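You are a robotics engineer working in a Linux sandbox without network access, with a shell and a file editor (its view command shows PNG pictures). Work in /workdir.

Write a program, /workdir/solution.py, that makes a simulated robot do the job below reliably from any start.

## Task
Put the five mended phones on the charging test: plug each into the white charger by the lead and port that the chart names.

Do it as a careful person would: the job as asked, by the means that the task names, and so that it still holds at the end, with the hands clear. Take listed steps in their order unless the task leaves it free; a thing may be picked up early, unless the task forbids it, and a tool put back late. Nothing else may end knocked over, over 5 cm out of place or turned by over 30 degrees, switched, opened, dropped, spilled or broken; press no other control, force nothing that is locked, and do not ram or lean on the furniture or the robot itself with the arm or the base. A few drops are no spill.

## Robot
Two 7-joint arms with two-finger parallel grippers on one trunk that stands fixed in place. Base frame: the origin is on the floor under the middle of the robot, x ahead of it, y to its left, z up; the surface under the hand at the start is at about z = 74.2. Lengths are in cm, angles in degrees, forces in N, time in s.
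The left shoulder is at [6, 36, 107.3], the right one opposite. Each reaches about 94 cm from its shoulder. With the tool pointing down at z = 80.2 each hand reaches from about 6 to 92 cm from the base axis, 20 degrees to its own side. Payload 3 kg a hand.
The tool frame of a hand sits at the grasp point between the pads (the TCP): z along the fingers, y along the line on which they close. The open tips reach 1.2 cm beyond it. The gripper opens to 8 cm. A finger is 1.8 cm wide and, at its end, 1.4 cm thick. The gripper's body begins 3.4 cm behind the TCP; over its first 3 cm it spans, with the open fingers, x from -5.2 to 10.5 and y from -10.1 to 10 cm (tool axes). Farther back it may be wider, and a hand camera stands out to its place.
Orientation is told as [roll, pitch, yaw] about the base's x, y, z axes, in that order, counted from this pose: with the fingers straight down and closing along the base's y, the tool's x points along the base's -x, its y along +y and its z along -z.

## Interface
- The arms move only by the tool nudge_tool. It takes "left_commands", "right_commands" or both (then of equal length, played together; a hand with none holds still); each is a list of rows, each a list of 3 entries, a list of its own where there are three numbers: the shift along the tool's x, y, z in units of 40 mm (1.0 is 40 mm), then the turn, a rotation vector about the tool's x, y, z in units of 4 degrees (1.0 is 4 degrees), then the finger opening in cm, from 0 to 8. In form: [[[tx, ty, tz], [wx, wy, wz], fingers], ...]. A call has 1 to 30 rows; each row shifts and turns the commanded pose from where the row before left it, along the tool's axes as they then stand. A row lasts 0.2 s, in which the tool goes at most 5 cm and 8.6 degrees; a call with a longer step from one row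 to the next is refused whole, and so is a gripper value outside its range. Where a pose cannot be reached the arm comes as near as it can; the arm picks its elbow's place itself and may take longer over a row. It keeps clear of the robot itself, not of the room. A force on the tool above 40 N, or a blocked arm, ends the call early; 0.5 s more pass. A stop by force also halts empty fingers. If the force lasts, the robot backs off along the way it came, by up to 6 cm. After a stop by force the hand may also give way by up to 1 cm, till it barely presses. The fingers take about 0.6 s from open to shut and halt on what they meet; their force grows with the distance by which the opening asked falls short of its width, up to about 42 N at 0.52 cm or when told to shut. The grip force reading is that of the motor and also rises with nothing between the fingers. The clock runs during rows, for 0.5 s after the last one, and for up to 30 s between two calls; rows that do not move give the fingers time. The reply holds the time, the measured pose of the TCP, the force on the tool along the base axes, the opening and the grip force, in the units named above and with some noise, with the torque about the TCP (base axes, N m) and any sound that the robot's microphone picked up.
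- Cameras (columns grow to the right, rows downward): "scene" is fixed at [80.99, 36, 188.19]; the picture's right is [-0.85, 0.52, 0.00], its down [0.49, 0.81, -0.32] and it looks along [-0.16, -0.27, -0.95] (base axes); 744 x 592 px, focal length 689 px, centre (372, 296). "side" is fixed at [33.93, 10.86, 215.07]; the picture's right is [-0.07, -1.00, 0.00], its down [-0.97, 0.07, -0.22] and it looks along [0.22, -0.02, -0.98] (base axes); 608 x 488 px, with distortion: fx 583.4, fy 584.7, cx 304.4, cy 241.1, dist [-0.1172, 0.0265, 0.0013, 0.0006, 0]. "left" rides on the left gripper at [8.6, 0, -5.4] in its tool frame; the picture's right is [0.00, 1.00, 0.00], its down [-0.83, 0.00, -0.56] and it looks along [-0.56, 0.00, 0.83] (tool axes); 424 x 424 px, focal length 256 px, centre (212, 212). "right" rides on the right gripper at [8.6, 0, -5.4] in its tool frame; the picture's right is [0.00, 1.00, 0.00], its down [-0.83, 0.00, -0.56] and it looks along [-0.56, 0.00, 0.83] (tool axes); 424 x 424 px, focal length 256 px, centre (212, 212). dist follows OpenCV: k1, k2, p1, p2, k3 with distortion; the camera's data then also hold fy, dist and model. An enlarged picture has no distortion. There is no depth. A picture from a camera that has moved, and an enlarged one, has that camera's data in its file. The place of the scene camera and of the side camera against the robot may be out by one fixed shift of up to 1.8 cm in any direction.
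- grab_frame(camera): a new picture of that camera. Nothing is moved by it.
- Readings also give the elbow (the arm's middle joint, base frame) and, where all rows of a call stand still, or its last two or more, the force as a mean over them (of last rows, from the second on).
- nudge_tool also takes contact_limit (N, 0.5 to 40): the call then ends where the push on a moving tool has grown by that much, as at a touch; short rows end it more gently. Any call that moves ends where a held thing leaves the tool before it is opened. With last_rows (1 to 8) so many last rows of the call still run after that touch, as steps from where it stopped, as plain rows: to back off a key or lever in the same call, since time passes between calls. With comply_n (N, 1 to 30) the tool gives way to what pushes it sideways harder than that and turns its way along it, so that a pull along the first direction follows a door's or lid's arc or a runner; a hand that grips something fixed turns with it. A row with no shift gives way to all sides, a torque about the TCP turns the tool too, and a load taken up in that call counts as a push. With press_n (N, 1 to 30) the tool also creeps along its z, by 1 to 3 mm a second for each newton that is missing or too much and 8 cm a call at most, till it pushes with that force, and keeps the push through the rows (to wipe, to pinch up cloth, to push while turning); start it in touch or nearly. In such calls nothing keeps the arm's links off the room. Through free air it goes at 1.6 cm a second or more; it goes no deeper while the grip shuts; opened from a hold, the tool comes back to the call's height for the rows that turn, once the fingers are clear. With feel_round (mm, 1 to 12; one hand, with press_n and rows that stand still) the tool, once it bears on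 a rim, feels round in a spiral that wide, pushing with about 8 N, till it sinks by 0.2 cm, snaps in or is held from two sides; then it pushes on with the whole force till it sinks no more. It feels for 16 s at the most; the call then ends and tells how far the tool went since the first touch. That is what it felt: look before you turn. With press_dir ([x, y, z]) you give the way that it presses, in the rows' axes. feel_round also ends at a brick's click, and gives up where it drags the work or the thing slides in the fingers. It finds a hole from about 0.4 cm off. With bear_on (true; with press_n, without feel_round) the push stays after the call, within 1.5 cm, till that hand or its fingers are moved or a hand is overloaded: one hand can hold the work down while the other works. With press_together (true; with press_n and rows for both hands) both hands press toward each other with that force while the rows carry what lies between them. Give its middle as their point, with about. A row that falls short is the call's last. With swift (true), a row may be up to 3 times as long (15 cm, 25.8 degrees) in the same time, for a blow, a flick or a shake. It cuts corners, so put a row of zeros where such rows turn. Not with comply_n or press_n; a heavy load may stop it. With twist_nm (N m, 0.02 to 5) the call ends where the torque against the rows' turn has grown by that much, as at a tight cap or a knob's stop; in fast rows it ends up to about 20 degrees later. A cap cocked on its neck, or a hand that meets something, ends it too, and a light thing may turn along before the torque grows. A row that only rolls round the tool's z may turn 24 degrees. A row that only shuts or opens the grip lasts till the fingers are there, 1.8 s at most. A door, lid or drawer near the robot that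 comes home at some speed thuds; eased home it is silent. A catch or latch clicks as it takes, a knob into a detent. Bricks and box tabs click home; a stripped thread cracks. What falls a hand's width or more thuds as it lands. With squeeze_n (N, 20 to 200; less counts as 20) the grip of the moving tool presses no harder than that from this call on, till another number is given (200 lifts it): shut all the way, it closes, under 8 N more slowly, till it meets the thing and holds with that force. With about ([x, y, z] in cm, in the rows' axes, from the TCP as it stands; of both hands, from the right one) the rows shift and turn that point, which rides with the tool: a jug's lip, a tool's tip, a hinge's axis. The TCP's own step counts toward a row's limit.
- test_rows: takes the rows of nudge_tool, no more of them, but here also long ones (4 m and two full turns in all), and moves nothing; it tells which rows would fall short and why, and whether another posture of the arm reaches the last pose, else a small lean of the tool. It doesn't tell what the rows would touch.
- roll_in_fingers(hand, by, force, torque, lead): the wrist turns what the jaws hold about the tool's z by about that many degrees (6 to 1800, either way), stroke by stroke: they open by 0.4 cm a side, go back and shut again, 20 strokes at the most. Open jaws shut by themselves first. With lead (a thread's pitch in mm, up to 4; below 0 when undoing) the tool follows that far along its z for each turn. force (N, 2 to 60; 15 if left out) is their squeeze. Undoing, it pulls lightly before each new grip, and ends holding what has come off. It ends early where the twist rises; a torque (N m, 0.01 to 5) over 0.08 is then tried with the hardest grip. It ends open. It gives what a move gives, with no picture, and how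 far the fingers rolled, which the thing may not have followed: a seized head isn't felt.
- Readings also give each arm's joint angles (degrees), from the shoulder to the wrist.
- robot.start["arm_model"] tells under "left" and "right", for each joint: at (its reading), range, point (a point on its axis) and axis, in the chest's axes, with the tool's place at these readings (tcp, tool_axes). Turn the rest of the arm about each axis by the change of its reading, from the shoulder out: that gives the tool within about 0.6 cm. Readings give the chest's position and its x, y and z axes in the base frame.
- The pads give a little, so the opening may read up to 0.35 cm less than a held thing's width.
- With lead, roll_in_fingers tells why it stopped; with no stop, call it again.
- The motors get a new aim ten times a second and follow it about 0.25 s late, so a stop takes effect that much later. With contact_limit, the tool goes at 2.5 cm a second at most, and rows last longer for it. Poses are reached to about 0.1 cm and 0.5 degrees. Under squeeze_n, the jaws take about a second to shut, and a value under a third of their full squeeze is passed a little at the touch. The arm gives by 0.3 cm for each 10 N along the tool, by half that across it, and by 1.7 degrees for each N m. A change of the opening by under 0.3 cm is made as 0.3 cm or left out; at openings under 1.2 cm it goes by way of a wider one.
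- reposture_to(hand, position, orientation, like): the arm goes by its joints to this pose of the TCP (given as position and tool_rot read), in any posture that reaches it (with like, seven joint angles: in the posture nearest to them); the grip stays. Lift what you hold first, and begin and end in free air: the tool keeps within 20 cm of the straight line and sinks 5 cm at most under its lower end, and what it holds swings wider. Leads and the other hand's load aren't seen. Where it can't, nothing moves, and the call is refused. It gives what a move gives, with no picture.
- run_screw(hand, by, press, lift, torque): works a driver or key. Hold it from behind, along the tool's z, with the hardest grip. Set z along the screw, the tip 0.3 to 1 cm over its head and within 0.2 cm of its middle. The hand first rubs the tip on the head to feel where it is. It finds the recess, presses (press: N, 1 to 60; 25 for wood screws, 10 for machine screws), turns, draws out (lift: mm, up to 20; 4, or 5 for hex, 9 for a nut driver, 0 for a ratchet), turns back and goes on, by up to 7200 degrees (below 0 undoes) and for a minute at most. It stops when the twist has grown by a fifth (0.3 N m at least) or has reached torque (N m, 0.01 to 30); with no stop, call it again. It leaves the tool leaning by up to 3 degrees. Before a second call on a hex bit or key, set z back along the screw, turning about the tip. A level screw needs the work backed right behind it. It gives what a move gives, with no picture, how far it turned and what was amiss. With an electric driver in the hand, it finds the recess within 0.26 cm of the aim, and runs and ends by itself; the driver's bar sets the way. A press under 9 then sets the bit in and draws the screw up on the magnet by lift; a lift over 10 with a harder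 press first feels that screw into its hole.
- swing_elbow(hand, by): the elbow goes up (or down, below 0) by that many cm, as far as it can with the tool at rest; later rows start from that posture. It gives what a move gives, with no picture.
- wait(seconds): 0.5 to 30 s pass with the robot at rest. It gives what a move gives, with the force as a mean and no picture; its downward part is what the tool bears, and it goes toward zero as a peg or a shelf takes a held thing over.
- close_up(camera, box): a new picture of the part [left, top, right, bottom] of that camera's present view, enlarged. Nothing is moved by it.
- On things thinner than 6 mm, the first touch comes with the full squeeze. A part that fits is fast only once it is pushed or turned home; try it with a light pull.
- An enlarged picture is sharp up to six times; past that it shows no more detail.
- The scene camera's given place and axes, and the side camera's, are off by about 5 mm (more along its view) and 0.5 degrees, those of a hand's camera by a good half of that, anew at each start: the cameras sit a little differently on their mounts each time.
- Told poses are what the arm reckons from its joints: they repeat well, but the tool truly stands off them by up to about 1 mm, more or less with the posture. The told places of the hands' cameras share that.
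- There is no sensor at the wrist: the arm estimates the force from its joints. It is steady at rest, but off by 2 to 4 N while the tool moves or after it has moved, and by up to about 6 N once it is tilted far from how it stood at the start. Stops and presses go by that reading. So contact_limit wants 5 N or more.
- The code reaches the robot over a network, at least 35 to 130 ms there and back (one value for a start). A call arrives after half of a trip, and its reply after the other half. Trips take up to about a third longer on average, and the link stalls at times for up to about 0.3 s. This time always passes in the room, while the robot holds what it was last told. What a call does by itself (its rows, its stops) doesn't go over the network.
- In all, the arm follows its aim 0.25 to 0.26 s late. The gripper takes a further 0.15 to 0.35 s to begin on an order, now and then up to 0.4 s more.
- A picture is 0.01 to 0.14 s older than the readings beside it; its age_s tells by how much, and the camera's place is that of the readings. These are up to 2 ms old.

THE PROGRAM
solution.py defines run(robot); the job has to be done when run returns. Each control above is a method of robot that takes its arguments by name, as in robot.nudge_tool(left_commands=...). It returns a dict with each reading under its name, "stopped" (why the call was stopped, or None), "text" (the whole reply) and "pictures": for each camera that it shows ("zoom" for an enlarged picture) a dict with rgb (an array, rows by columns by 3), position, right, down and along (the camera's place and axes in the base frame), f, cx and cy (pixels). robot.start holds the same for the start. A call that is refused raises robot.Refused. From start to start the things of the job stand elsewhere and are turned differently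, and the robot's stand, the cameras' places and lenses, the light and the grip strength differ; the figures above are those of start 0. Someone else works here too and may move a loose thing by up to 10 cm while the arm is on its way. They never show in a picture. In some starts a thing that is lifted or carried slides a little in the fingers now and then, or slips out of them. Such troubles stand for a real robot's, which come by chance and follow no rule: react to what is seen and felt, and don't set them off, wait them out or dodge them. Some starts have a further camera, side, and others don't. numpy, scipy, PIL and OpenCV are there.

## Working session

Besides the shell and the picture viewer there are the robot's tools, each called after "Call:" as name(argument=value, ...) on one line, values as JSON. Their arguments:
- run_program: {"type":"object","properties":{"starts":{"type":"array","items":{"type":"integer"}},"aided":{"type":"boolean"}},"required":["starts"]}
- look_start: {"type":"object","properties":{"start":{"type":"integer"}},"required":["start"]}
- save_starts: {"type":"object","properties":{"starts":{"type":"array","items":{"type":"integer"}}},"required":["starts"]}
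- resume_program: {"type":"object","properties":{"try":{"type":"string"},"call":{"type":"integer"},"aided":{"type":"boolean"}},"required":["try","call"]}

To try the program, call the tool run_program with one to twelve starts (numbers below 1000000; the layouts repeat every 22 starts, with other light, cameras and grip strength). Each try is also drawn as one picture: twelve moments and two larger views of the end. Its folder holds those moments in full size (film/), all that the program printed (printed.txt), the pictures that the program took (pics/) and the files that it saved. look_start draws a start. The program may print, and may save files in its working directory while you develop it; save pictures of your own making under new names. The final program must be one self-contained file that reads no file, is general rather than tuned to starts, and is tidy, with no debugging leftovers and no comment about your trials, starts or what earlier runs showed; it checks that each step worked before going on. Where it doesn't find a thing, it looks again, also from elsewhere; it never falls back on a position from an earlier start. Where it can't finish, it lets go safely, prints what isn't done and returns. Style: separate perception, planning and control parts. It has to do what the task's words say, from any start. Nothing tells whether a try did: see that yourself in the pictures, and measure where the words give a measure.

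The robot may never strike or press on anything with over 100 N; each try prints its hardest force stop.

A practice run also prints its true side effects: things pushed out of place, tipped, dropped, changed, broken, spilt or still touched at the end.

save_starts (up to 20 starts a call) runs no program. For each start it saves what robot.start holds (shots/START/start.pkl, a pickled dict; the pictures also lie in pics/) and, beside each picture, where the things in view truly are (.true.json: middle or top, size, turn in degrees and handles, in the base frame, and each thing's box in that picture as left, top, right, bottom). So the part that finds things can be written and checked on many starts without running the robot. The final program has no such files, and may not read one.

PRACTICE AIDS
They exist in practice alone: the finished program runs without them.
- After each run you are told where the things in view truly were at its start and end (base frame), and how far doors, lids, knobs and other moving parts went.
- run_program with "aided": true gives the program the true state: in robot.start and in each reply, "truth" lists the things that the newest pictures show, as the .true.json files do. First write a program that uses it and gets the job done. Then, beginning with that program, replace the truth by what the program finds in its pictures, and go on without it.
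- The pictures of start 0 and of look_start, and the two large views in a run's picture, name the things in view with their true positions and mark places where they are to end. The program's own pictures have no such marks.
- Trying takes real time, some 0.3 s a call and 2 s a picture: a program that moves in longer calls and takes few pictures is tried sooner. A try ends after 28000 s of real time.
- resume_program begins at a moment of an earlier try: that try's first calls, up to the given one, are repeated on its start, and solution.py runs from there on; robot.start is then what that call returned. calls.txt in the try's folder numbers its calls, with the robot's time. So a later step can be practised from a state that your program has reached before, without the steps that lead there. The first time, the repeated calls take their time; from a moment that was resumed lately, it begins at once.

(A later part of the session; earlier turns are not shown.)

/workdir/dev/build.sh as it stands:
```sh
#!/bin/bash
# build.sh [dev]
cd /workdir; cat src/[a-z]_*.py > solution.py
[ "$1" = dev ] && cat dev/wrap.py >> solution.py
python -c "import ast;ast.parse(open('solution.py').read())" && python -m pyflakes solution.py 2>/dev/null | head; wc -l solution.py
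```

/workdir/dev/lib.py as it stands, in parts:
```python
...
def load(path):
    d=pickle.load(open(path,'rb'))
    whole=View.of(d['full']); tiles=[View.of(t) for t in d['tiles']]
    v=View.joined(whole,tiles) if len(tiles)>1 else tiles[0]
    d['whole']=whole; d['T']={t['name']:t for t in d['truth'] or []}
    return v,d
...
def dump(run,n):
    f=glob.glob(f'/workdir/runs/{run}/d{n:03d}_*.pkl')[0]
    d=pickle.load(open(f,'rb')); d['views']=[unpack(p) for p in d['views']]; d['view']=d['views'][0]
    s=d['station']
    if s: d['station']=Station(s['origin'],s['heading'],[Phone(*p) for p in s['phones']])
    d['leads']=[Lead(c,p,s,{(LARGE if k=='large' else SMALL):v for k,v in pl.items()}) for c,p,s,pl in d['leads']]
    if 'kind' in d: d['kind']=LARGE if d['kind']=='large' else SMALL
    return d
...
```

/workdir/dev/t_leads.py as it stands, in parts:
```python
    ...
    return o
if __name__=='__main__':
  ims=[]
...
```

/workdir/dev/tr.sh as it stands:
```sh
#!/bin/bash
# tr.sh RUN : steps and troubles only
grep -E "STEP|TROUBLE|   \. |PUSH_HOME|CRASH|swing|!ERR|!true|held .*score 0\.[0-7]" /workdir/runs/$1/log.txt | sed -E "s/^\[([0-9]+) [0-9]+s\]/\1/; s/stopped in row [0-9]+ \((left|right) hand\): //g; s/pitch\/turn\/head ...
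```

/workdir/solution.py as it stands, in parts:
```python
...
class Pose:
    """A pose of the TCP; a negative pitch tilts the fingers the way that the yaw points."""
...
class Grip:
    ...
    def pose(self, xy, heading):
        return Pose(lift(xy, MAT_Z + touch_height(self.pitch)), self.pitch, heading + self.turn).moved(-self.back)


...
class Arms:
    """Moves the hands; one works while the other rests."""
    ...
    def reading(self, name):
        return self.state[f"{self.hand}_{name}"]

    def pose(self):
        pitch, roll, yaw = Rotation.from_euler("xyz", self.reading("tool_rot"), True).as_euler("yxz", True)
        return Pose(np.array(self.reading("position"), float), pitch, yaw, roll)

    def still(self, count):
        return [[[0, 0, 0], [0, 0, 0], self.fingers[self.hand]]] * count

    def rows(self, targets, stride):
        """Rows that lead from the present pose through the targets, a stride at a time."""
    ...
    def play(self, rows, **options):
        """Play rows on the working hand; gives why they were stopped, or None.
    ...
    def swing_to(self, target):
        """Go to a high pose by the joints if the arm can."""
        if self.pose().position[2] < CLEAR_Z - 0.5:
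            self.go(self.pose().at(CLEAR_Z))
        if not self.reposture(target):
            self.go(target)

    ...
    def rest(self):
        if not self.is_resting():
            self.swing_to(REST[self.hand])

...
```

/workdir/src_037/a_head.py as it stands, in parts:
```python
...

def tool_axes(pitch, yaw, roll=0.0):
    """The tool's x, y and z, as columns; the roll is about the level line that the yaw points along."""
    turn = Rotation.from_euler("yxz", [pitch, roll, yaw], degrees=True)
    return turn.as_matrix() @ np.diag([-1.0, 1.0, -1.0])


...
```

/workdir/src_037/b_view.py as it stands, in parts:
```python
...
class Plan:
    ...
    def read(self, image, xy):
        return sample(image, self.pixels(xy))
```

Call:
run_program(starts=[66,67,69,71,73,75,77,79,80,81], aided=true)

```text
start 66: the program ran to its end; ended at 1100 s after 560 calls; force stops 0; side effects: none; picture: runs/037_start66/film.png
truly, at the start (base frame, cm): green lead middle [62.8, 32.6, 74.4]; large green plug middle [57.3, 23.7, 74.6], turned 160.0 degrees; oval green plug middle [61.4, 22.2, 74.5], turned 160.0 degrees; red lead middle [52.2, 26.8, 74.3]; large red plug middle [47.1, 17.6, 74.4], turned 164.0 degrees; small red plug middle [51.4, 16.4, 74.3], turned 163.0 degrees; yellow lead middle [63.4, -1.0, 74.4]; large yellow plug middle [60.8, 9.1, 74.6], turned 2.0 degrees; oval yellow plug middle [65.2, 9.2, 74.5], turned 2.0 degrees; white lead middle [59.3, -20.2, 74.4]; large white plug middle [56.7, -10.0, 74.6], turned 1.0 degrees; small white plug middle [61.1, -10.0, 74.5], turned 1.0 degrees; blue lead middle [56.1, -15.0, 74.5]; large blue plug middle [55.2, -4.7, 74.6], turned -7.0 degrees; oval blue plug middle [59.6, -5.1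, 74.5], turned -7.0 degrees; mended phone middle [82.5, -6.2, 80.0], turned -90.0 degrees
truly, at the end (base frame, cm): green lead middle [63.5, 20.4, 76.3]; large green plug middle [69.7, 12.6, 76.4], turned -90.0 degrees; oval green plug middle [75.4, 24.2, 80.0], turned -90.0 degrees; red lead middle [64.6, 11.9, 76.8]; large red plug middle [69.8, 5.4, 76.4], turned -90.0 degrees; small red plug middle [75.4, 16.5, 80.0], turned -90.0 degrees; yellow lead middle [63.4, 10.6, 76.2]; large yellow plug middle [69.7, 16.2, 76.4], turned -90.0 degrees; oval yellow plug middle [75.5, 8.9, 80.0], turned -90.0 degrees; white lead middle [63.8, -1.1, 76.4]; large white plug middle [69.7, 1.8, 76.4], turned -90.0 degrees; small white plug middle [75.4, 1.4, 80.1], turned -90.0 degrees; blue lead middle [63.7, -0.1, 76.5]; large blue plug middle [69.8, 9.0, 76.4], turned -90.0 degrees; oval blue plug middle [75.5, -6.3, 80.0], turned -90.0 degrees
All five phones are plugged in as the chart says.

start 67: the program ran to its end; ended at 674 s after 334 calls; force stops 0; side effects: none; picture: runs/037_start67/film.png
truly, at the start (base frame, cm): green lead middle [79.9, 29.8, 74.4]; large green plug middle [78.0, 19.5, 74.6], turned -178.0 degrees; oval green plug middle [82.4, 19.6, 74.5], turned -178.0 degrees; red lead middle [66.5, 28.6, 74.4]; large red plug middle [62.8, 18.7, 74.6], turned 172.0 degrees; small red plug middle [67.2, 18.2, 74.5], turned 172.0 degrees; yellow lead middle [57.4, -3.5, 74.3]; large yellow plug middle [58.5, 7.0, 74.5], turned -18.0 degrees; oval yellow plug middle [62.7, 5.6, 74.5], turned -18.0 degrees; white lead middle [55.1, -16.8, 74.3]; large white plug middle [51.1, -7.2, 74.4], turned 10.0 degrees; small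 white plug middle [55.5, -6.5, 74.4], turned 11.0 degrees; blue lead middle [70.9, -19.0, 74.4]; large blue plug middle [68.2, -8.9, 74.6], turned 3.0 degrees; oval blue plug middle [72.6, -8.7, 74.5], turned 3.0 degrees; main board middle [67.5, -44.3, 75.6], turned -90.0 degrees
truly, at the end (base frame, cm): green lead middle [60.1, 5.2, 74.7]; large green plug middle [74.7, 2.6, 76.4], turned -90.0 degrees; oval green plug middle [56.0, 18.7, 74.4], turned -3.0 degrees; red lead middle [66.5, 28.6, 74.4]; large red plug middle [62.8, 18.7, 74.6], turned 172.0 degrees; small red plug middle [67.2, 18.2, 74.5], turned 172.0 degrees; yellow lead middle [58.1, 5.7, 74.6]; large yellow plug middle [74.7, 6.2, 76.4], turned -90.0 degrees; oval yellow plug middle [44.1, -3.0, 74.3], turned 129.0 degrees; white lead middle [61.3, -11.6, 74.7]; large white plug middle [74.7, -8.2, 76.3], turned -90.0 degrees; small white plug middle [62.6, -24.4, 74.5], turned -148.0 degrees; blue lead middle [63.3, -8.7, 74.7]; large blue plug middle [74.7, -1.0, 76.4], turned -90.0 degrees; oval blue plug middle [66.9, -22.9, 74.5], turned -151.0 degrees
Trying again: a move was stopped: stopped in row 4 (left hand): the arm was blocked (forearm on something outside); the commanded pose is now the measured one
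Trying again: a move was stopped: stopped in row 4 (left hand): the arm was blocked (forearm on something outside); the commanded pose is now the measured one
Trying again: a move was stopped: stopped in row 2 (left hand): the arm was blocked; the commanded pose is now the measured one
Trying again: a move was stopped: stopped in row 3 (left hand): the arm was blocked (forearm on something outside); the commanded pose is now the measured one
Trying again: a move was stopped: stopped in row 4 (left hand): the arm was blocked; the commanded pose is now the measured one
Trying again: a move was stopped: stopped in row 4 (left hand): the arm was blocked (forearm on something outside); the commanded pose is now the measured one
Stopped: dev abort
Not done: the large plug of the lead for phone 2 from the left.
Not done: the small plug of the lead for phone 1 from the left.
Not done: the small plug of the lead for phone 2 from the left.
Not done: the small plug of the lead for phone 3 from the left.
Not done: the small plug of the lead for phone 4 from the left.
Not done: the small plug of the lead for phone 5 from the left.

start 69: the program ran to its end; ended at 2157 s after 970 calls; force stops 0; side effects: none; picture: runs/037_start69/film.png
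truly, at the start (base frame, cm): green lead middle [66.4, 29.1, 74.4]; large green plug middle [60.3, 20.6, 74.6], turned 157.0 degrees; oval green plug middle [64.3, 18.9, 74.5], turned 157.0 degrees; red lead middle [36.1, 12.8, 74.2]; large red plug middle [37.7, 2.5, 74.4], turned -159.0 degrees; small red plug middle [41.8, 4.1, 74.3], turned -159.0 degrees; yellow lead middle [51.6, 4.3, 74.4]; large yellow plug middle [52.8, 14.7, 74.6], turned -19.0 degrees; oval yellow plug middle [57.0, 13.3, 74.5], turned -19.0 degrees; white lead middle [37.4, -20.8, 74.2]; large white plug middle [42.0, -11.5, 74.4], turned -39.0 degrees; small white plug middle [45.4, -14.3, 74.5], turned -39.0 degrees; blue lead middle [57.8, -17.7, 74.4]; large blue plug middle [53.5, -8.2, 74.6], turned 12.0 degrees; oval blue plug middle [57.8, -7.3, 74.5], turned 12.0 degrees; mended phone middle [72.5, -16.2, 80.0], turned -90.0 degrees
truly, at the end (base frame, cm): green lead middle [53.5, 10.3, 76.4]; large green plug middle [59.7, 2.6, 76.4], turned -90.0 degrees; oval green plug middle [65.5, 14.2, 80.0], turned -90.0 degrees; red lead middle [53.5, 3.0, 76.4]; large red plug middle [59.7, -4.6, 76.4], turned -90.0 degrees; small red plug middle [65.4, 6.6, 80.0], turned -90.0 degrees; yellow lead middle [53.3, 0.8, 76.4]; large yellow plug middle [59.8, 6.2, 76.4], turned -90.0 degrees; oval yellow plug middle [65.4, -1.0, 80.0], turned -90.0 degrees; white lead middle [53.7, -10.8, 76.3]; large white plug middle [59.7, -8.2, 76.4], turned -91.0 degrees; small white plug middle [65.3, -8.5, 80.0], turned -90.0 degrees; blue lead middle [53.7, -10.1, 76.4]; large blue plug middle [59.7, -1.0, 76.4], turned -90.0 degrees; oval blue plug middle [65.4, -16.2, 80.0], turned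 -90.0 degrees
Trying again: a move was stopped: stopped in row 29 (left hand): the arm was blocked (forearm on something outside); the commanded pose is now the measured one
Trying again: the plug sits badly in the fingers
Trying again: the plug sits badly in the fingers
Trying again: the plug sits badly in the fingers
All five phones are plugged in as the chart says.

start 71: the program ran to its end; ended at 1021 s after 495 calls; force stops 0; side effects: none; picture: runs/037_start71/film.png
truly, at the start (base frame, cm): green lead middle [71.4, 36.0, 74.4]; large green plug middle [74.8, 26.1, 74.6], turned -148.0 degrees; oval green plug middle [78.7, 28.4, 74.5], turned -147.0 degrees; red lead middle [63.1, 37.3, 74.4]; large red plug middle [61.5, 26.6, 74.6], turned 175.0 degrees; small red plug middle [65.3, 27.6, 74.5], turned -177.0 degrees; yellow lead middle [62.4, 10.0, 74.4]; large yellow plug middle [66.0, 19.8, 74.6], turned -32.0 degrees; oval yellow plug middle [69.7, 17.4, 74.5], turned -32.0 degrees; white lead middle [65.4, -5.4, 74.4]; large white plug middle [63.8, 4.6, 74.6], turned 1.0 degrees; small white plug middle [68.0, 4.8, 74.5], turned 3.0 degrees; blue lead middle [71.6, -16.0, 74.4]; large blue plug middle [68.5, -6.0, 74.6], turned 5.0 degrees; oval blue plug middle [72.9, -5.7, 74.5], turned 5.0 degrees; mended phone middle [87.5, -6.2, 80.0], turned -90.0 degrees
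truly, at the end (base frame, cm): green lead middle [68.5, 20.2, 76.3]; large green plug middle [74.7, 12.6, 76.4], turned -90.0 degrees; oval green plug middle [80.4, 24.2, 80.0], turned -90.0 degrees; red lead middle [68.4, 12.8, 76.4]; large red plug middle [74.7, 5.4, 76.4], turned -90.0 degrees; small red plug middle [80.4, 16.5, 80.0], turned -90.0 degrees; yellow lead middle [68.2, 11.5, 76.2]; large yellow plug middle [74.7, 16.2, 76.4], turned -90.0 degrees; oval yellow plug middle [80.4, 8.9, 80.0], turned -90.0 degrees; white lead middle [68.4, 0.3, 76.2]; large white plug middle [74.7, 1.8, 76.4], turned -90.0 degrees; small white plug middle [80.4, 1.4, 80.1], turned -90.0 degrees; blue lead middle [70.4, 0.7, 77.5]; large blue plug middle [74.8, 9.0, 76.4], turned -90.0 degrees; oval blue plug middle [80.4, -6.2, 80.0], turned -90.0 degrees
All five phones are plugged in as the chart says.

start 73: the program ran to its end; ended at 1554 s after 776 calls; force stops 0; side effects: none; picture: runs/037_start73/film.png
truly, at the start (base frame, cm): green lead middle [72.0, 29.2, 74.4]; large green plug middle [70.0, 18.9, 74.6], turned -179.0 degrees; oval green plug middle [74.4, 19.0, 74.5], turned -179.0 degrees; red lead middle [45.2, 17.4, 74.2]; large red plug middle [47.0, 7.1, 74.4], turned -158.0 degrees; small red plug middle [51.1, 8.8, 74.3], turned -158.0 degrees; yellow lead middle [59.9, -12.7, 74.4]; large yellow plug middle [60.9, -1.9, 74.6], turned -33.0 degrees; oval yellow plug middle [64.6, -4.4, 74.5], turned -33.0 degrees; white lead middle [56.3, -23.0, 74.4]; large white plug middle [51.7, -13.6, 74.4], turned 14.0 degrees; small white plug middle [56.0, -12.6, 74.5], turned 14.0 degrees; blue lead middle [64.5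, -22.9, 74.4]; large blue plug middle [63.0, -12.5, 74.6], turned -4.0 degrees; oval blue plug middle [67.4, -12.8, 74.5], turned -4.0 degrees; main board middle [62.5, -44.3, 75.6], turned -90.0 degrees
truly, at the end (base frame, cm): green lead middle [63.6, 10.6, 76.3]; large green plug middle [69.7, 2.6, 76.4], turned -90.0 degrees; oval green plug middle [75.4, 14.2, 80.0], turned -90.0 degrees; red lead middle [56.3, 1.3, 75.8]; large red plug middle [69.7, -4.6, 76.4], turned -90.0 degrees; small red plug middle [44.2, 2.3, 74.6], turned -47.0 degrees; yellow lead middle [64.0, -0.8, 76.2]; large yellow plug middle [69.7, 6.2, 76.4], turned -90.0 degrees; oval yellow plug middle [75.4, -1.0, 80.0], turned -90.0 degrees; white lead middle [63.3, -8.7, 76.3]; large white plug middle [69.7, -8.2, 76.4], turned -91.0 degrees; small white plug middle [75.4, -8.7, 80.0], turned -89.0 degrees; blue lead middle [63.8, -10.2, 76.3]; large blue plug middle [69.7, -1.0, 76.4], turned -89.0 degrees; oval blue plug middle [75.5, -16.2, 80.0], turned -90.0 degrees
Trying again: a move was stopped: stopped in row 18 (left hand): the arm was blocked (forearm on something outside); the commanded pose is now the measured one
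Trying again: a move was stopped: stopped in row 27 (left hand): the arm was blocked (forearm on something outside); the commanded pose is now the measured one
Trying again: the port does not show
Trying again: the port does not show
Trying again: the port does not show
Trying again: the port does not show
Stopped: dev abort
Not done: the small plug of the lead for phone 2 from the left.

start 75: the program ran to its end; ended at 878 s after 430 calls; force stops 0; side effects: none; picture: runs/037_start75/film.png
truly, at the start (base frame, cm): green lead middle [60.9, 25.5, 74.4]; large green plug middle [62.6, 15.1, 74.6], turned -159.0 degrees; oval green plug middle [66.7, 16.8, 74.5], turned -159.0 degrees; red lead middle [51.5, 25.4, 74.4]; large red plug middle [49.8, 15.0, 74.6], turned -177.0 degrees; small red plug middle [54.2, 15.3, 74.5], turned -177.0 degrees; yellow lead middle [51.8, -15.7, 74.4]; large yellow plug middle [48.2, -5.9, 74.4], turned -20.0 degrees; oval yellow plug middle [52.3, -7.4, 74.5], turned -20.0 degrees; white lead middle [46.4, -24.0, 74.2]; large white plug middle [45.4, -13.6, 74.4], turned -6.0 degrees; small white plug middle [49.7, -14.2, 74.5], turned -6.0 degrees; blue lead middle [66.9, -32.3, 74.4]; large blue plug middle [64.4, -22.2, 74.6], turned 2.0 degrees; oval blue plug middle [68.8, -22.1, 74.5], turned 2.0 degrees; mended phone middle [77.5, -16.2, 80.0], turned -90.0 degrees
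truly, at the end (base frame, cm): green lead middle [48.8, 0.4, 74.8]; large green plug middle [64.7, 2.6, 76.4], turned -90.0 degrees; oval green plug middle [34.6, 7.3, 74.3], turned 54.0 degrees; red lead middle [50.6, 0.6, 75.0]; large red plug middle [64.8, -4.6, 76.4], turned -90.0 degrees; small red plug middle [47.8, 15.3, 74.3], turned -4.0 degrees; yellow lead middle [51.5, 1.4, 74.6]; large yellow plug middle [64.7, 6.2, 76.4], turned -90.0 degrees; oval yellow plug middle [46.7, -10.7, 74.3], turned 150.0 degrees; white lead middle [49.8, -5.1, 74.6]; large white plug middle [64.7, -8.2, 76.3], turned -90.0 degrees; small white plug middle [37.6, -13.2, 74.3], turned 141.0 degrees; blue lead middle [54.6, -9.9, 74.7]; large blue plug middle [64.7, -1.0, 76.3], turned -90.0 degrees; oval blue plug middle [59.9, -23.9, 74.5], turned -147.0 degrees
Trying again: a move was stopped: stopped in row 11 (left hand): the arm was blocked (forearm on something outside); the commanded pose is now the measured one
Trying again: a move was stopped: stopped in row 11 (left hand): the arm was blocked (forearm on something outside); the commanded pose is now the measured one
Trying again: a move was stopped: stopped in row 11 (left hand): the arm was blocked (forearm on something outside); the commanded pose is now the measured one
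Trying again: a move was stopped: stopped in row 6 (left hand): the arm was blocked (forearm on something outside); the commanded pose is now the measured one
Trying again: a move was stopped: stopped in row 2 (left hand): the arm was blocked (forearm on something outside); the commanded pose is now the measured one
Trying again: a move was stopped: stopped in row 1 (right hand): the held thing left the tool; the commanded pose is now the measured one
Stopped: dev abort
Not done: the small plug of the lead for phone 1 from the left.
Not done: the small plug of the lead for phone 2 from the left.
Not done: the small plug of the lead for phone 3 from the left.
Not done: the small plug of the lead for phone 4 from the left.
Not done: the small plug of the lead for phone 5 from the left.

start 77: the program ran to its end; ended at 1885 s after 903 calls; force stops 0; side effects: ct blue lead is still touched; picture: runs/037_start77/film.png
truly, at the start (base frame, cm): green lead middle [64.7, 26.8, 74.4]; large green plug middle [63.2, 16.4, 74.6], turned -176.0 degrees; oval green plug middle [67.5, 16.7, 74.5], turned -176.0 degrees; red lead middle [50.8, 20.3, 74.2]; large red plug middle [47.6, 10.3, 74.4], turned 175.0 degrees; small red plug middle [52.0, 10.0, 74.3], turned 175.0 degrees; yellow lead middle [62.3, -0.7, 74.4]; large yellow plug middle [60.1, 9.6, 74.6], turned 0.0 degrees; oval yellow plug middle [64.5, 9.5, 74.5], turned 0.0 degrees; white lead middle [54.2, -21.8, 74.3]; large white plug middle [54.2, -11.4, 74.6], turned -12.0 degrees; small white plug middle [58.5, -12.4, 74.5], turned -12.0 degrees; blue lead middle [77.3, -28.0, 74.4]; large blue plug middle [70.3, -20.2, 74.6], turned 30.0 degrees; oval blue plug middle [74.1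, -18.1, 74.5], turned 30.0 degrees; mended phone middle [82.5, 14.2, 80.0], turned -90.0 degrees
truly, at the end (base frame, cm): green lead middle [63.5, 10.4, 76.3]; large green plug middle [69.7, 2.6, 76.4], turned -90.0 degrees; oval green plug middle [75.4, 14.2, 80.0], turned -90.0 degrees; red lead middle [63.5, 3.1, 76.4]; large red plug middle [69.7, -4.6, 76.4], turned -90.0 degrees; small red plug middle [75.4, 6.7, 80.0], turned -90.0 degrees; yellow lead middle [63.3, 1.0, 76.2]; large yellow plug middle [69.8, 6.2, 76.4], turned -90.0 degrees; oval yellow plug middle [75.4, -1.0, 80.0], turned -90.0 degrees; white lead middle [63.7, -7.3, 77.5]; large white plug middle [69.7, -8.2, 76.4], turned -91.0 degrees; small white plug middle [75.4, -8.6, 80.1], turned -90.0 degrees; blue lead middle [31.2, -47.0, 128.4]; large blue plug middle [29.3, -49.4, 111.4], turned -29.0 degrees; oval blue plug middle [26.8, -47.3, 136.1], turned -78.0 degrees
Trying again: a move was stopped: stopped in row 16 (left hand): the arm was blocked (forearm on something outside); the commanded pose is now the measured one
Trying again: the port does not show
Trying again: the port does not show
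Trying again: the port does not show
Trying again: a move was stopped: stopped in row 9 (right hand): the force on the tool changed by as much as was asked; the commanded pose now lies on the row's line, as far along as the tool got
Trying again: the lead is not where it was seen
Stopped: dev abort
Not done: the small plug of the lead for phone 5 from the left.

start 79: the program ran to its end; ended at 720 s after 365 calls; force stops 0; side effects: none; picture: runs/037_start79/film.png
truly, at the start (base frame, cm): green lead middle [70.3, 23.6, 74.4]; large green plug middle [65.3, 14.4, 74.6], turned 164.0 degrees; oval green plug middle [69.6, 13.2, 74.5], turned 164.0 degrees; red lead middle [57.6, 22.9, 74.4]; large red plug middle [52.1, 14.0, 74.4], turned 161.0 degrees; small red plug middle [56.3, 12.6, 74.5], turned 161.0 degrees; yellow lead middle [59.9, -15.6, 74.4]; large yellow plug middle [54.2, -6.6, 74.6], turned 11.0 degrees; oval yellow plug middle [58.5, -5.8, 74.5], turned 11.0 degrees; white lead middle [53.6, -22.2, 74.3]; large white plug middle [51.2, -12.0, 74.4], turned 1.0 degrees; small white plug middle [55.5, -12.0, 74.5], turned 2.0 degrees; blue lead middle [74.4, -27.6, 74.4]; large blue plug middle [67.7, -19.5, 74.6], turned 27.0 degrees; oval blue plug middle [71.7, -17.5, 74.5], turned 27.0 degrees; mended phone middle [82.5, 14.2, 80.0], turned -90.0 degrees
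truly, at the end (base frame, cm): green lead middle [70.3, 23.6, 74.4]; large green plug middle [65.3, 14.4, 74.6], turned 164.0 degrees; oval green plug middle [69.6, 13.2, 74.5], turned 164.0 degrees; red lead middle [53.5, -4.1, 74.7]; large red plug middle [69.8, -4.6, 76.4], turned -90.0 degrees; small red plug middle [41.9, 6.4, 74.3], turned 34.0 degrees; yellow lead middle [55.7, 3.2, 74.6]; large yellow plug middle [69.8, 6.2, 76.4], turned -90.0 degrees; oval yellow plug middle [50.1, -9.5, 74.3], turned 163.0 degrees; white lead middle [56.3, -9.1, 74.6]; large white plug middle [69.7, -8.2, 76.4], turned -90.0 degrees; small white plug middle [55.0, -21.7, 74.5], turned -165.0 degrees; blue lead middle [53.0, -28.3, 74.4]; large blue plug middle [61.2, -27.2, 74.6], turned 102.0 degrees; oval blue plug middle [64.6, -29.4, 74.6], turned 85.0 degrees
Trying again: a move was stopped: stopped in row 26 (left hand): the arm was blocked (forearm on something outside); the commanded pose is now the measured one
Trying again: a move was stopped: stopped in row 16 (left hand): the arm was blocked (forearm on something outside); the commanded pose is now the measured one
Trying again: a move was stopped: stopped in row 3 (left hand): the arm was blocked (forearm on something outside); the commanded pose is now the measured one
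Trying again: something lies under the fingers
Trying again: something lies under the fingers
Trying again: a move was stopped: stopped in row 2 (left hand): the arm was blocked (forearm on something outside); the commanded pose is now the measured one
Stopped: dev abort
Not done: the large plug of the lead for phone 1 from the left.
Not done: the large plug of the lead for phone 5 from the left.
Not done: the small plug of the lead for phone 1 from the left.
Not done: the small plug of the lead for phone 2 from the left.
Not done: the small plug of the lead for phone 3 from the left.
Not done: the small plug of the lead for phone 4 from the left.
Not done: the small plug of the lead for phone 5 from the left.

start 80: the program ran to its end; ended at 1190 s after 598 calls; force stops 0; side effects: none; picture: runs/037_start80/film.png
truly, at the start (base frame, cm): green lead middle [58.9, 34.0, 74.4]; large green plug middle [58.3, 23.5, 74.6], turned -171.0 degrees; oval green plug middle [62.6, 24.2, 74.5], turned -171.0 degrees; red lead middle [41.1, 15.4, 74.2]; large red plug middle [41.4, 4.9, 74.4], turned -166.0 degrees; small red plug middle [45.7, 6.0, 74.3], turned -166.0 degrees; yellow lead middle [61.9, 6.9, 74.4]; large yellow plug middle [56.3, 15.3, 74.6], turned 30.0 degrees; oval yellow plug middle [60.2, 17.5, 74.5], turned 30.0 degrees; white lead middle [60.0, -27.7, 74.5]; large white plug middle [54.3, -18.6, 74.6], turned 20.0 degrees; small white plug middle [58.8, -17.8, 74.5], turned 21.0 degrees; blue lead middle [65.7, -24.5, 74.5]; large blue plug middle [65.1, -14.5, 74.6], turned -9.0 degrees; oval blue plug middle [69.1, -14.4, 74.5], turned -8.0 degrees; main board middle [57.5, -39.3, 75.6], turned -90.0 degrees
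truly, at the end (base frame, cm): green lead middle [58.5, 15.2, 76.3]; large green plug middle [64.8, 7.6, 76.4], turned -90.0 degrees; oval green plug middle [70.5, 19.2, 80.0], turned -90.0 degrees; red lead middle [58.3, 7.0, 76.4]; large red plug middle [64.8, 0.4, 76.4], turned -90.0 degrees; small red plug middle [70.4, 11.6, 80.0], turned -90.0 degrees; yellow lead middle [58.2, 6.6, 76.2]; large yellow plug middle [64.8, 11.2, 76.4], turned -90.0 degrees; oval yellow plug middle [70.4, 4.0, 80.0], turned -90.0 degrees; white lead middle [58.7, -1.2, 76.7]; large white plug middle [64.7, -3.2, 76.4], turned -90.0 degrees; small white plug middle [70.4, -3.6, 80.1], turned -90.0 degrees; blue lead middle [58.7, -4.8, 76.2]; large blue plug middle [64.7, 4.0, 76.4], turned -90.0 degrees; oval blue plug middle [70.4, -11.1, 80.0], turned -90.0 degrees
Trying again: a move was stopped: stopped in row 2 (left hand): the arm was blocked; the commanded pose is now the measured one
All five phones are plugged in as the chart says.

start 81: the program ran to its end; ended at 1415 s after 662 calls; force stops 0; side effects: none; picture: runs/037_start81/film.png
truly, at the start (base frame, cm): green lead middle [75.0, 29.5, 74.4]; large green plug middle [70.7, 19.9, 74.6], turned 168.0 degrees; oval green plug middle [75.1, 19.1, 74.5], turned 168.0 degrees; red lead middle [65.8, 28.5, 74.4]; large red plug middle [62.4, 18.6, 74.6], turned 173.0 degrees; small red plug middle [66.8, 18.2, 74.5], turned 173.0 degrees; yellow lead middle [67.1, -9.5, 74.4]; large yellow plug middle [67.6, 1.0, 74.6], turned -15.0 degrees; oval yellow plug middle [71.9, -0.2, 74.5], turned -15.0 degrees; white lead middle [56.4, -24.4, 74.3]; large white plug middle [56.9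, -14.0, 74.4], turned -15.0 degrees; small white plug middle [61.1, -15.2, 74.5], turned -15.0 degrees; blue lead middle [74.2, -30.8, 74.4]; large blue plug middle [76.1, -20.5, 74.6], turned -23.0 degrees; oval blue plug middle [80.2, -22.2, 74.5], turned -23.0 degrees; main board middle [67.5, -44.3, 75.6], turned -90.0 degrees
truly, at the end (base frame, cm): green lead middle [69.9, 10.6, 76.6]; large green plug middle [74.8, 2.6, 76.4], turned 90.0 degrees; oval green plug middle [80.4, 14.2, 80.0], turned 90.0 degrees; red lead middle [70.0, 2.0, 77.4]; large red plug middle [74.7, -4.6, 76.4], turned -90.0 degrees; small red plug middle [80.4, 6.6, 80.0], turned -90.0 degrees; yellow lead middle [68.5, 0.1, 76.4]; large yellow plug middle [74.7, 6.2, 76.4], turned -90.0 degrees; oval yellow plug middle [80.4, -1.0, 80.0], turned -90.0 degrees; white lead middle [68.8, -11.0, 76.2]; large white plug middle [74.7, -8.2, 76.4], turned -90.0 degrees; small white plug middle [80.4, -8.6, 80.0], turned -89.0 degrees; blue lead middle [68.7, -9.9, 76.2]; large blue plug middle [74.7, -1.0, 76.4], turned -90.0 degrees; oval blue plug middle [80.4, -16.1, 80.0], turned -90.0 degrees
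Trying again: a move was stopped: stopped in row 4 (left hand): the arm was blocked (forearm on something outside); the commanded pose is now the measured one
Trying again: the plug sits badly in the fingers
All five phones are plugged in as the chart says.
```

```bash
cd /workdir; rm -rf runs/037*/pics; for s in 67 69 73 75 77 79 80 81; do echo == $s $(grep END runs/037_start$s/log.txt); grep -E "blocked" runs/037_start$s/log.txt | grep "   \. " | sed -E 's/\[.stopped.*//; s/\{[^}]*\}//' | cut -c1-110; done; grep -c reposture runs/037*/log.txt
```

```text
== 67 [334 674s] END real 516 cpu 84 elbow 9.9
[167 345s]    . l  [62.69, 18.64, 84.9] [0.1, -11.2, -99.0] F [-0.5, -1.0, 1.4] 2.38 ['the left forearm leant 
[187 373s]    . l  [77.67, 23.31, 84.73] [-0.2, -12.3, -88.0] F [-0.3, -0.5, 1.7] 1.4 ['the left forearm leant
[188 375s]    . l  [77.47, 23.09, 84.81] [-0.4, -12.4, -88.1] F [0.6, 0.4, 1.5] 1.4 ['the left forearm leant o
[189 376s]    . l  [77.4, 22.99, 85.33] [-0.3, -12.4, -88.0] F [-0.3, -0.2, 1.4] 1.4 ['the left forearm leant 
[209 405s]    . l  [63.04, 22.0, 85.11] [-0.1, -7.1, -99.6] F [0.3, 0.7, 1.3] 1.4 ['the left forearm leant on 
[229 434s]    . l  [62.56, 18.19, 85.08] [0.5, -11.5, -99.7] F [-0.9, -0.3, 0.3] 2.38 ['the left forearm leant
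[330 666s]    . l  [62.85, 18.83, 84.94] [0.1, -10.6, -97.4] F [-0.5, -0.8, 1.6] 2.4 ['the left forearm leant 
== 69 [970 2157s] END real 1478 cpu 188 elbow 10.1
[52 57s]    . l  [52.54, 14.23, 106.39] [0.1, -14.7, -106.6] F [0.9, -0.1, -0.5] 1.48 ['the left forearm leant
== 73 [776 1554s] END real 1118 cpu 137 elbow 9.5
[93 154s]    . l  [46.44, 7.44, 99.06] [0.3, -14.8, -68.7] F [-0.1, 0.3, -0.1] 1.52 ['the left forearm leant o
[205 408s]    . l  [44.76, 10.63, 106.38] [0.8, 0.4, -61.7] F [0.1, -0.8, -2.0] 0.25 ['the left forearm leant 
== 75 [430 878s] END real 636 cpu 91 elbow 9.7
[131 248s]    . l  [49.53, 15.63, 93.75] [0.2, -14.7, -87.4] F [-0.2, 1.2, -2.8] 1.48 ['the left forearm leant
[203 400s]    . l  [49.54, 15.7, 93.59] [0.1, -15.0, -78.9] F [0.4, 0.4, -0.2] 1.48 ['the left forearm leant o
[308 653s]    . l  [49.41, 15.46, 93.29] [0.0, -14.7, -70.0] F [-0.8, -0.3, -1.8] 1.48 ['the left forearm lean
[344 721s]    . l  [47.9, 25.69, 93.65] [0.3, -15.2, -0.9] F [-0.5, -1.5, -0.5] 3.37 ['the left forearm leant 
[345 723s]    . l  [47.71, 25.56, 93.88] [1.1, -15.1, -1.6] F [-1.6, -0.7, -1.2] 3.37 ['the left forearm leant
== 77 [903 1885s] END real 1354 cpu 158 elbow 9.6
[166 347s]    . l  [47.7, 10.76, 97.01] [0.1, -14.6, -96.5] F [0.1, 1.2, -0.4] 1.5 ['the left forearm leant on
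== 79 [365 720s] END real 520 cpu 91 elbow 9.9
[93 153s]    . l  [52.26, 14.5, 107.36] [0.0, -14.1, -109.3] F [-0.1, -0.7, 0.7] 1.48 ['the left forearm leant
[166 322s]    . l  [52.39, 14.28, 97.71] [0.3, -14.5, -93.8] F [0.2, 0.7, 1.2] 1.5 ['the left forearm leant on
[268 572s]    . l  [67.59, 21.82, 85.2] [0.3, -6.7, -105.3] F [-0.9, 1.2, 1.1] 1.4 ['the left forearm leant on
[361 712s]    . l  [68.47, 25.22, 85.48] [-0.1, -2.7, -105.1] F [-0.2, 0.3, 1.4] 1.4 ['the left forearm leant 
== 80 [597 1190s] END real 893 cpu 115 elbow 7.6
[127 254s]    . l  [41.34, 6.12, 113.95] [0.2, -14.6, -76.9] F [-0.1, -0.8, 1.1] 1.46 ['the left forearm leant
== 81 [662 1415s] END real 949 cpu 117 elbow 11.4
[169 345s]    . l  [62.35, 18.71, 84.91] [0.1, -10.9, -97.2] F [1.0, 0.6, -0.8] 2.35 ['the left forearm leant 
runs/037_start66/log.txt:0
runs/037_start67/log.txt:1
runs/037_start69/log.txt:2
runs/037_start71/log.txt:0
runs/037_start73/log.txt:0
runs/037_start75/log.txt:1
runs/037_start77/log.txt:0
runs/037_start79/log.txt:0
runs/037_start80/log.txt:1
runs/037_start81/log.txt:0
```

```bash
cd /workdir; head -30 runs/037_start67/calls.txt | cut -c1-150 | tail -3; ls runs/037_start67 | grep -v '^d[0-9]'; dev/tr.sh 037_start67 | tail -22; python - <<'E'
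import pickle,glob,numpy as np
s=pickle.load(open(sorted(glob.glob('/workdir/shots/*/start.pkl'))[0],'rb'))
m=s['arm_model']['left']
for k,v in m.items(): print(k,np.round(v,2).tolist())
E
```

```text
28 23.6 s close_up
29 23.7 s close_up
30 23.9 s close_up
calls.txt
film
film.png
log.txt
printed.txt
solution.py
187    . l {} [77.6,23.3,84.7] [-0.2,-12.3,-88] F [-0.3,-0.5,1.7] 1.4 [the left forearm leant on something,up to 34 N,the arm was blocked (forearm on something outside); 
187 TROUBLE the arm was blocked (forearm on something outside); 
188    . l {} [77.4,23.0,84.8] [-0.4,-12.4,-88.1] F [0.6,0.4,1.5] 1.4 [the left forearm leant on something,up to 32 N,the arm was blocked; ]
189    . l {} [77.4,22.9,85.3] [-0.3,-12.4,-88] F [-0.3,-0.2,1.4] 1.4 [the left forearm leant on something,up to 25 N,the arm was blocked; ]
190    . l {} [77.3,22.9,85.4] [-0.4,-12.4,-88] F [0.2,0,1] 1.4 [the left forearm leant on something,up to 5 N]
191    . l {} [77.3,23.0,94.5] [-0.3,-12.4,-88] F [-1,0,1] 1.4 [the left forearm leant on something,up to 4 N]
204 STEP rLl cost 36.3 cord 2 at [17.1,24.4] pth -15 0 -99 goal ([20,30],0) way [([34,28],-60),([28,16],5)]
206   swing left [-25,-53,37,164,31,67,-14] 0.0 []
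209    . l {} [63.0,22,85.1] [-0.1,-7.1,-99.6] F [0.3,0.7,1.3] 1.4 [the left forearm leant on something,up to 54 N,the arm was blocked (forearm on something outside); ]
209 TROUBLE the arm was blocked (forearm on something outside); 
224 STEP rLl cost 36.6 at [17.7,20.3] pth -15 0 -101  way [([15,21],-109),([19,8],-79)]
226   swing left [-25,-54,37,164,32,67,-15] 0.0 []
229    . l {} [62.5,18.1,85.0] [0.5,-11.5,-99.7] F [-0.9,-0.3,0.3] 2.3 [the left forearm leant on something,up to 54 N,the arm was blocked; ]
229 TROUBLE the arm was blocked; 
244 STEP gLl cost 49.8 cord 2 at [2.7,25.0] pth 0 0 -90 goal ([18.2,13.5],0) way [([31,26],-110),([36,13],-55)]
246   swing left [-25,-54,37,164,32,67,-14] 0.0 [hardest press of base,trunk or arm so far: 52 N]
280 STEP gLl cost 17.6 at [14.8,14.1] pth -15 0 20  way [([27,17],-80),([24,4],-40)]
282   swing left [-24,-53,36,164,32,67,-15] 0.0 [hardest press of base,trunk or arm so far: 52 N]
325 STEP rLl cost 51.6 at [17.6,20.3] pth -15 0 -101  way [([15,21],-109),([19,8],-79)]
327   swing left [-25,-53,37,164,31,67,-14] 0.0 [hardest press of base,trunk or arm so far: 52 N]
330    . l {} [62.8,18.8,84.9] [0.1,-10.6,-97.4] F [-0.5,-0.8,1.6] 2.4 [the left forearm leant on something,up to 59 N,the arm was blocked (forearm on something outside);
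330 TROUBLE the arm was blocked (forearm on something outside); 
at [-0.99, -14.23, 4.77, 142.19, 1.48, 52.03, 2.7]
range [[-164.0, 164.0], [-99.0, 99.0], [-164.0, 164.0], [6.0, 174.0], [-164.0, 164.0], [-33.0, 179.0], [-209.0, 119.0]]
point [[6.0, 36.0, 0.0], [6.0, 36.0, 0.0], [-1.76, 35.87, 30.63], [6.22, 35.32, 32.65], [41.5, 33.42, 15.51], [41.5, 33.42, 15.51], [50.29, 33.01, 4.81]]
axis [[0.0, 0.0, -1.0], [-0.02, 1.0, 0.0], [0.25, 0.0, -0.97], [0.06, 1.0, 0.02], [-0.79, 0.04, 0.62], [0.05, 1.0, 0.0], [0.0, -0.0, 1.0]]Traceback (most recent call last):
  File "<stdin>", line 4, in <module>
    return _wrapfunc(a, 'round', decimals=decimals, out=out)
    return _wrapit(obj, method, *args, **kwds)
    result = getattr(arr, method)(*args, **kwds)
numpy._core._exceptions._UFuncOutputCastingError: Cannot cast ufunc 'multiply' output from dtype('float64') to dtype('bool') with casting rule 'same_kind'
```

```bash
cd /workdir; grep -h reposture runs/037*/log.txt | cut -c1-130; dev/build.sh; cat >> solution.py <<'E'

import pickle
def run(robot):
    a=Arms(robot); a.reach.wall=200; D=[]
    def show(t):
        p=a.pose(); D.append((t,p.position,p.pitch,p.yaw,a.reading('joint angles'),a.reading('elbow')))
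        print(t,p.position.round().tolist(),round(p.yaw),np.round(a.reading('joint angles')).astype(int).tolist(),np.round(a.reading('elbow'),1).tolist(),a.state['stopped'] or '')
    def P(x,y,z,pi,yaw): return Pose(np.array([x,y,z],float),pi,yaw)
    def go(p,t='go'): a.play(a.rows([p],4.0)+a.still(1)); show(t)
    def sw(by):
        p=a.pose().position
        try: a.state=robot.swing_elbow(hand='left',by=by); show(f'swing{by} moved {np.linalg.norm(a.pose().position-p):.2f}')
        except robot.Refused as e: print('refused',e)
    a.hand='right'; a.rest(); a.hand='left'
    S=P(60,0,111,22,0)
    a.swing_to(S); show('survey')
    go(P(62,18,92,0,-50)); go(P(62,18,90,0,-100)); go(P(62,18,90,-15,-100)); go(P(62,18,90,-15,-100))
    sw(10); go(P(62,18,90.2,-15,-100)); go(P(62,18,100,-15,-100)); go(P(62,18,114,-15,-100)); sw(10); go(P(50,15,114,-15,-100)); sw(10); go(P(50,15,114,-15,-50)); go(P(50,15,114,-15,0)); sw(10)
    a.swing_to(P(50,15,90,-15,-95)); show('repost')
    go(P(50,15,100,-15,-95)); go(P(50,15,114,-15,-95)); go(P(50,15,114,-15,-45)); go(P(50,15,114,-15,0)); go(P(65,0,90,-15,0))
    a.swing_to(P(50,15,90,-15,95)); show('repost')
    go(P(50,15,100,-15,95)); go(P(50,15,100,-15,45)); go(P(50,15,100,-15,0)); sw(10)
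    pickle.dump((D,robot.start['arm_model'],robot.start['chest position']),open('d.pkl','wb'))
E
```

```text
[256 491s]   reposture True left [73.69, 23.64, 114.18] -87 room 3.45 10.25 moved 0.02
[285 637s]   reposture True left [48.81, 26.91, 114.2] -161 room 3.42 6.34 moved 0.03
[321 715s]   reposture True left [48.29, 14.88, 114.12] -32 room 3.42 10.01 moved 0.05
[369 771s]   reposture True left [52.66, 21.65, 114.3] -13 room 3.3 11.91 moved 0.03
[126 254s]   reposture False left [41.24, 5.7, 114.16] -76 room -3.36 -3.36 moved 0.0
1891 solution.py
```

Call:
run_program(starts=[52], aided=true)

```text
start 52: the program ran to its end; ended at 52 s after 28 calls; force stops 0; side effects: none; picture: runs/038_start52/film.png
truly, at the start (base frame, cm): green lead middle [75.0, 41.0, 74.4]; large green plug middle [70.0, 31.8, 74.6], turned 164.0 degrees; oval green plug middle [74.2, 30.5, 74.5], turned 164.0 degrees; red lead middle [52.7, 38.5, 74.3]; large red plug middle [51.6, 28.1, 74.4], turned -174.0 degrees; small red plug middle [55.9, 28.6, 74.5], turned -174.0 degrees; yellow lead middle [59.9, 4.9, 74.5]; large yellow plug middle [58.8, 11.9, 74.6], turned 16.0 degrees; oval yellow plug middle [63.0, 13.1, 74.5], turned 16.0 degrees; white lead middle [61.2, -9.3, 74.4]; large white plug middle [53.9, -1.9, 74.6], turned 31.0 degrees; small white plug middle [57.7, 0.5, 74.5], turned 32.0 degrees; blue lead middle [59.7, -14.1, 74.6]; large blue plug middle [63.9, -4.5, 74.6], turned -37.0 degrees; oval blue plug middle [68.0, -7.6, 74.6], turned -39.0 degrees; main board middle [62.5, -29.3, 75.6], turned -90.0 degrees
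truly, at the end (base frame, cm): green lead middle [75.0, 41.0, 74.4]; large green plug middle [70.0, 31.8, 74.6], turned 164.0 degrees; oval green plug middle [74.2, 30.5, 74.5], turned 164.0 degrees; red lead middle [52.7, 38.5, 74.3]; large red plug middle [51.6, 28.1, 74.4], turned -174.0 degrees; small red plug middle [55.9, 28.6, 74.5], turned -174.0 degrees; yellow lead middle [59.9, 4.9, 74.5]; large yellow plug middle [58.8, 11.9, 74.6], turned 16.0 degrees; oval yellow plug middle [63.0, 13.1, 74.5], turned 16.0 degrees; white lead middle [61.2, -9.3, 74.4]; large white plug middle [53.9, -1.9, 74.6], turned 31.0 degrees; small white plug middle [57.7, 0.5, 74.5], turned 32.0 degrees; blue lead middle [59.7, -14.1, 74.6]; large blue plug middle [63.9, -4.5, 74.6], turned -37.0 degrees; oval blue plug middle [68.0, -7.6, 74.6], turned -39.0 degrees; mended phone middle [82.7, 14.0, 80.0], turned -90.0 degrees
survey [60.0, -0.0, 111.0] 0 [22, 33, 13, 64, 5, 101, 34] [27.6, 25.5, 129.4] 
go [62.0, 18.0, 92.0] -50 [6, 18, 12, 118, -6, 44, -28] [23.3, 32.5, 134.8] 
go [62.0, 18.0, 90.0] -100 [-1, 21, 20, 119, -10, 42, -75] [24.7, 33.6, 134.0] 
go [62.0, 18.0, 90.0] -100 [-12, 22, 27, 120, 8, 39, -92] [25.1, 36.0, 133.8] 
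go [62.0, 18.0, 90.0] -100 [-11, 22, 27, 120, 8, 39, -92] [25.1, 36.0, 133.8] 
swing10 moved 0.09 [62.0, 18.0, 90.0] -100 [-12, 22, 27, 120, 8, 39, -92] [25.1, 36.0, 133.8] 
go [62.0, 18.0, 90.0] -100 [-12, 22, 27, 120, 8, 40, -92] [25.0, 36.0, 133.9] 
go [62.0, 18.0, 100.0] -100 [-14, 12, 29, 116, 11, 52, -92] [20.3, 35.3, 136.6] 
go [62.0, 18.0, 114.0] -100 [-14, 5, 29, 104, 13, 71, -90] [16.4, 34.6, 138.2] 
swing10 moved 0.04 [62.0, 18.0, 114.0] -100 [-14, 5, 29, 104, 13, 71, -90] [16.5, 34.6, 138.2] 
go [50.0, 15.0, 114.0] -100 [-11, -16, 28, 125, 24, 70, -92] [4.8, 31.8, 139.7] 
swing10 moved 0.04 [50.0, 15.0, 114.0] -100 [-11, -16, 28, 125, 24, 70, -92] [4.8, 31.8, 139.7] 
go [50.0, 15.0, 114.0] -50 [-18, -25, 37, 132, 27, 58, -44] [0.4, 29.0, 138.7] 
go [50.0, 15.0, 114.0] 0 [-31, -34, 51, 133, 25, 57, 7] [-2.1, 23.8, 136.5] 
swing10 moved 0.05 [50.0, 15.0, 114.0] 0 [-6, -24, 31, 134, 7, 53, 20] [0.3, 31.1, 139.1] 
repost [50.0, 15.0, 90.0] -95 [43, 6, -20, 141, 31, 32, -97] [15.9, 30.5, 137.9] 
go [50.0, 15.0, 100.0] -95 [42, -7, -20, 139, 17, 44, -84] [10.7, 35.5, 139.6] 
go [50.0, 15.0, 114.0] -95 [43, -17, -20, 127, 10, 64, -76] [6.8, 39.2, 139.8] 
go [50.0, 15.0, 114.0] -45 [33, -21, -8, 134, 3, 52, -22] [3.7, 38.9, 139.8] 
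go [50.0, 15.0, 114.0] 0 [22, -20, 5, 134, -7, 53, 30] [2.9, 36.5, 139.8] 
go [65.0, -0.0, 90.0] 0 [28, 31, 4, 104, -19, 33, 46] [26.4, 24.4, 130.0] 
repost [50.0, 15.0, 90.0] 95 [107, 45, -79, 131, 39, 55, 96] [7.0, 11.3, 128.6] 
go [50.0, 15.0, 100.0] 95 [116, 42, -94, 128, 31, 67, 98] [4.1, 13.7, 131.1] 
go [50.0, 15.0, 100.0] 45 [130, 32, -102, 138, 24, 47, 56] [2.5, 19.1, 135.0] 
go [50.0, 15.0, 100.0] 0 [145, 21, -117, 145, 21, 32, 12] [4.0, 25.6, 138.2] 
swing10 moved 0.05 [50.0, 15.0, 100.0] 0 [150, 18, -122, 145, 15, 32, 17] [4.7, 27.3, 138.7]
```

```bash
cd /workdir; cat > dev/ik.py <<'E'
import pickle,numpy as np,sys
exec(open('/workdir/src/a_head.py').read())
from scipy.spatial.transform import Rotation as R
D,M,chest=pickle.load(open('/workdir/runs/038_start52/d.pkl','rb')); m=M['left']
print({k:(v if k not in('at','range','point','axis') else '') for k,v in m.items()})
P=np.array(m['point'])+chest; A=np.array(m['axis'],float); A/=np.linalg.norm(A,axis=1)[:,None]; q0=np.array(m['at']); T=np.array(m['tcp'])+chest; TA=np.array(m['tool_axes']).T; RG=np.array(m['range'])
def fk(q):
    Rm=np.eye(3); t=np.zeros(3); ps=[];as_=[]
    for p,a,d in zip(P,A,q-q0):
        ps.append(Rm@p+t); as_.append(Rm@a)
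        r=R.from_rotvec(a*np.radians(d)).as_matrix(); t=t+Rm@(p-r@p); Rm=Rm@r
    return Rm@T+t,Rm@TA,np.array(ps),np.array(as_)
def step(q,pos,ax,W,k,ref):
    for it in range(3):
        p,a,ps,as_=fk(q)
        J=np.vstack([np.cross(as_,p-ps).T/100,as_.T]); e=np.r_[(pos-p)/100,R.from_matrix(ax@a.T).as_rotvec()]
        Ji=(W[:,None]*J.T)@np.linalg.inv((J*W)@J.T+1e-6*np.eye(6))
        q=q+np.degrees(Ji@e)+(it==0)*k*(np.eye(7)-Ji@J)@(ref-q)
    return q
def sim(a,b,W,k,ref):
    q=np.array(a[4]); s=np.r_[a[1],a[2],a[3]]; e=np.r_[b[1],b[2],b[3]]
    n=int(np.ceil(max(np.linalg.norm((e-s)[:3])/4,np.linalg.norm((e-s)[3:])/7.5,1)))
    for x in list(np.linspace(s,e,2*n+1)[1:])+[e]*2: q=step(q,x[:3],tool_axes(x[3],x[4]),W,k,ref)
    return q
if __name__=='__main__':
  print('fk err',max(np.linalg.norm(fk(np.array(d[4]))[0]-d[1]) for d in D),max(np.linalg.norm(fk(np.array(d[4]))[2][3]-d[5]) for d in D))
  for a,b in zip(D,D[1:]):
    if b[0]=='go':
        q=sim(a,b,np.ones(7),0,q0); print(np.round(q-b[4]).astype(int),np.round(fk(q)[2][3]-b[5],1),'moved',np.round(np.subtract(b[5],a[5]),1))
E
OMP_NUM_THREADS=1 python dev/ik.py
```

```text
{'at': '', 'range': '', 'point': '', 'axis': '', 'slides': [False, False, False, False, False, False, False], 'tcp': [45.01, 36.69, -5.65], 'tool_axes': [[-1.0, 0.0003, -0.0003], [0.0003, 1.0, 0.0002], [0.0003, 0.0002, -1.0]]}
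fk err 0.10763177435798851 0.10301354143124851
[0 0 0 0 0 0 0] [ 0.   0.  -0.1] moved [-4.3  7.   5.4]
[0 0 0 0 0 0 0] [ 0.   0.  -0.1] moved [ 1.4  1.1 -0.8]
[0 0 0 0 0 0 0] [-0.1  0.1 -0. ] moved [ 0.4  2.4 -0.2]
[0 0 0 0 0 0 0] [ 0.   0.  -0.1] moved [0. 0. 0.]
[0 0 0 0 0 0 0] [-0.  0. -0.] moved [-0.1  0.   0.1]
[0 0 0 0 0 0 0] [0.  0.1 0. ] moved [-4.7 -0.7  2.7]
[-1  0  1  0  0  0  0] [ 0. -0.  0.] moved [-3.9 -0.7  1.6]
[-1  0  1  0  0  0  0] [-0.  -0.2 -0.1] moved [-11.7  -2.8   1.5]
[0 0 0 0 0 0 0] [-0.1 -0.  -0. ] moved [-4.4 -2.8 -1. ]
[0 0 0 0 0 0 0] [ 0.  -0.1 -0.1] moved [-2.5 -5.2 -2.2]
[ 1  0 -1  0  0  0  0] [0.  0.1 0. ] moved [-5.2  5.   1.7]
[-2  0  2  0  1  0 -1] [-0.2 -0.3  0. ] moved [-3.9  3.7  0.2]
[ 1  0 -1  0  0  0  0] [ 0.   0.1 -0.1] moved [-3.1 -0.3  0. ]
[ 1  0 -1  0  0  0  0] [-0.   0.1 -0. ] moved [-0.8 -2.4 -0. ]
[-1  0  2  0 -1  0  1] [ 0.2  0.3 -0.1] moved [ 23.5 -12.1  -9.8]
[0 0 0 0 0 0 0] [-0.  -0.  -0.1] moved [-2.9  2.4  2.5]
[ 0 -1  0  0 -1  0  1] [0.1 0.3 0.2] moved [-1.6  5.4  3.9]
[ 0  0  0  0 -1  0  1] [-0.   0.1  0. ] moved [1.5 6.5 3.2]
```

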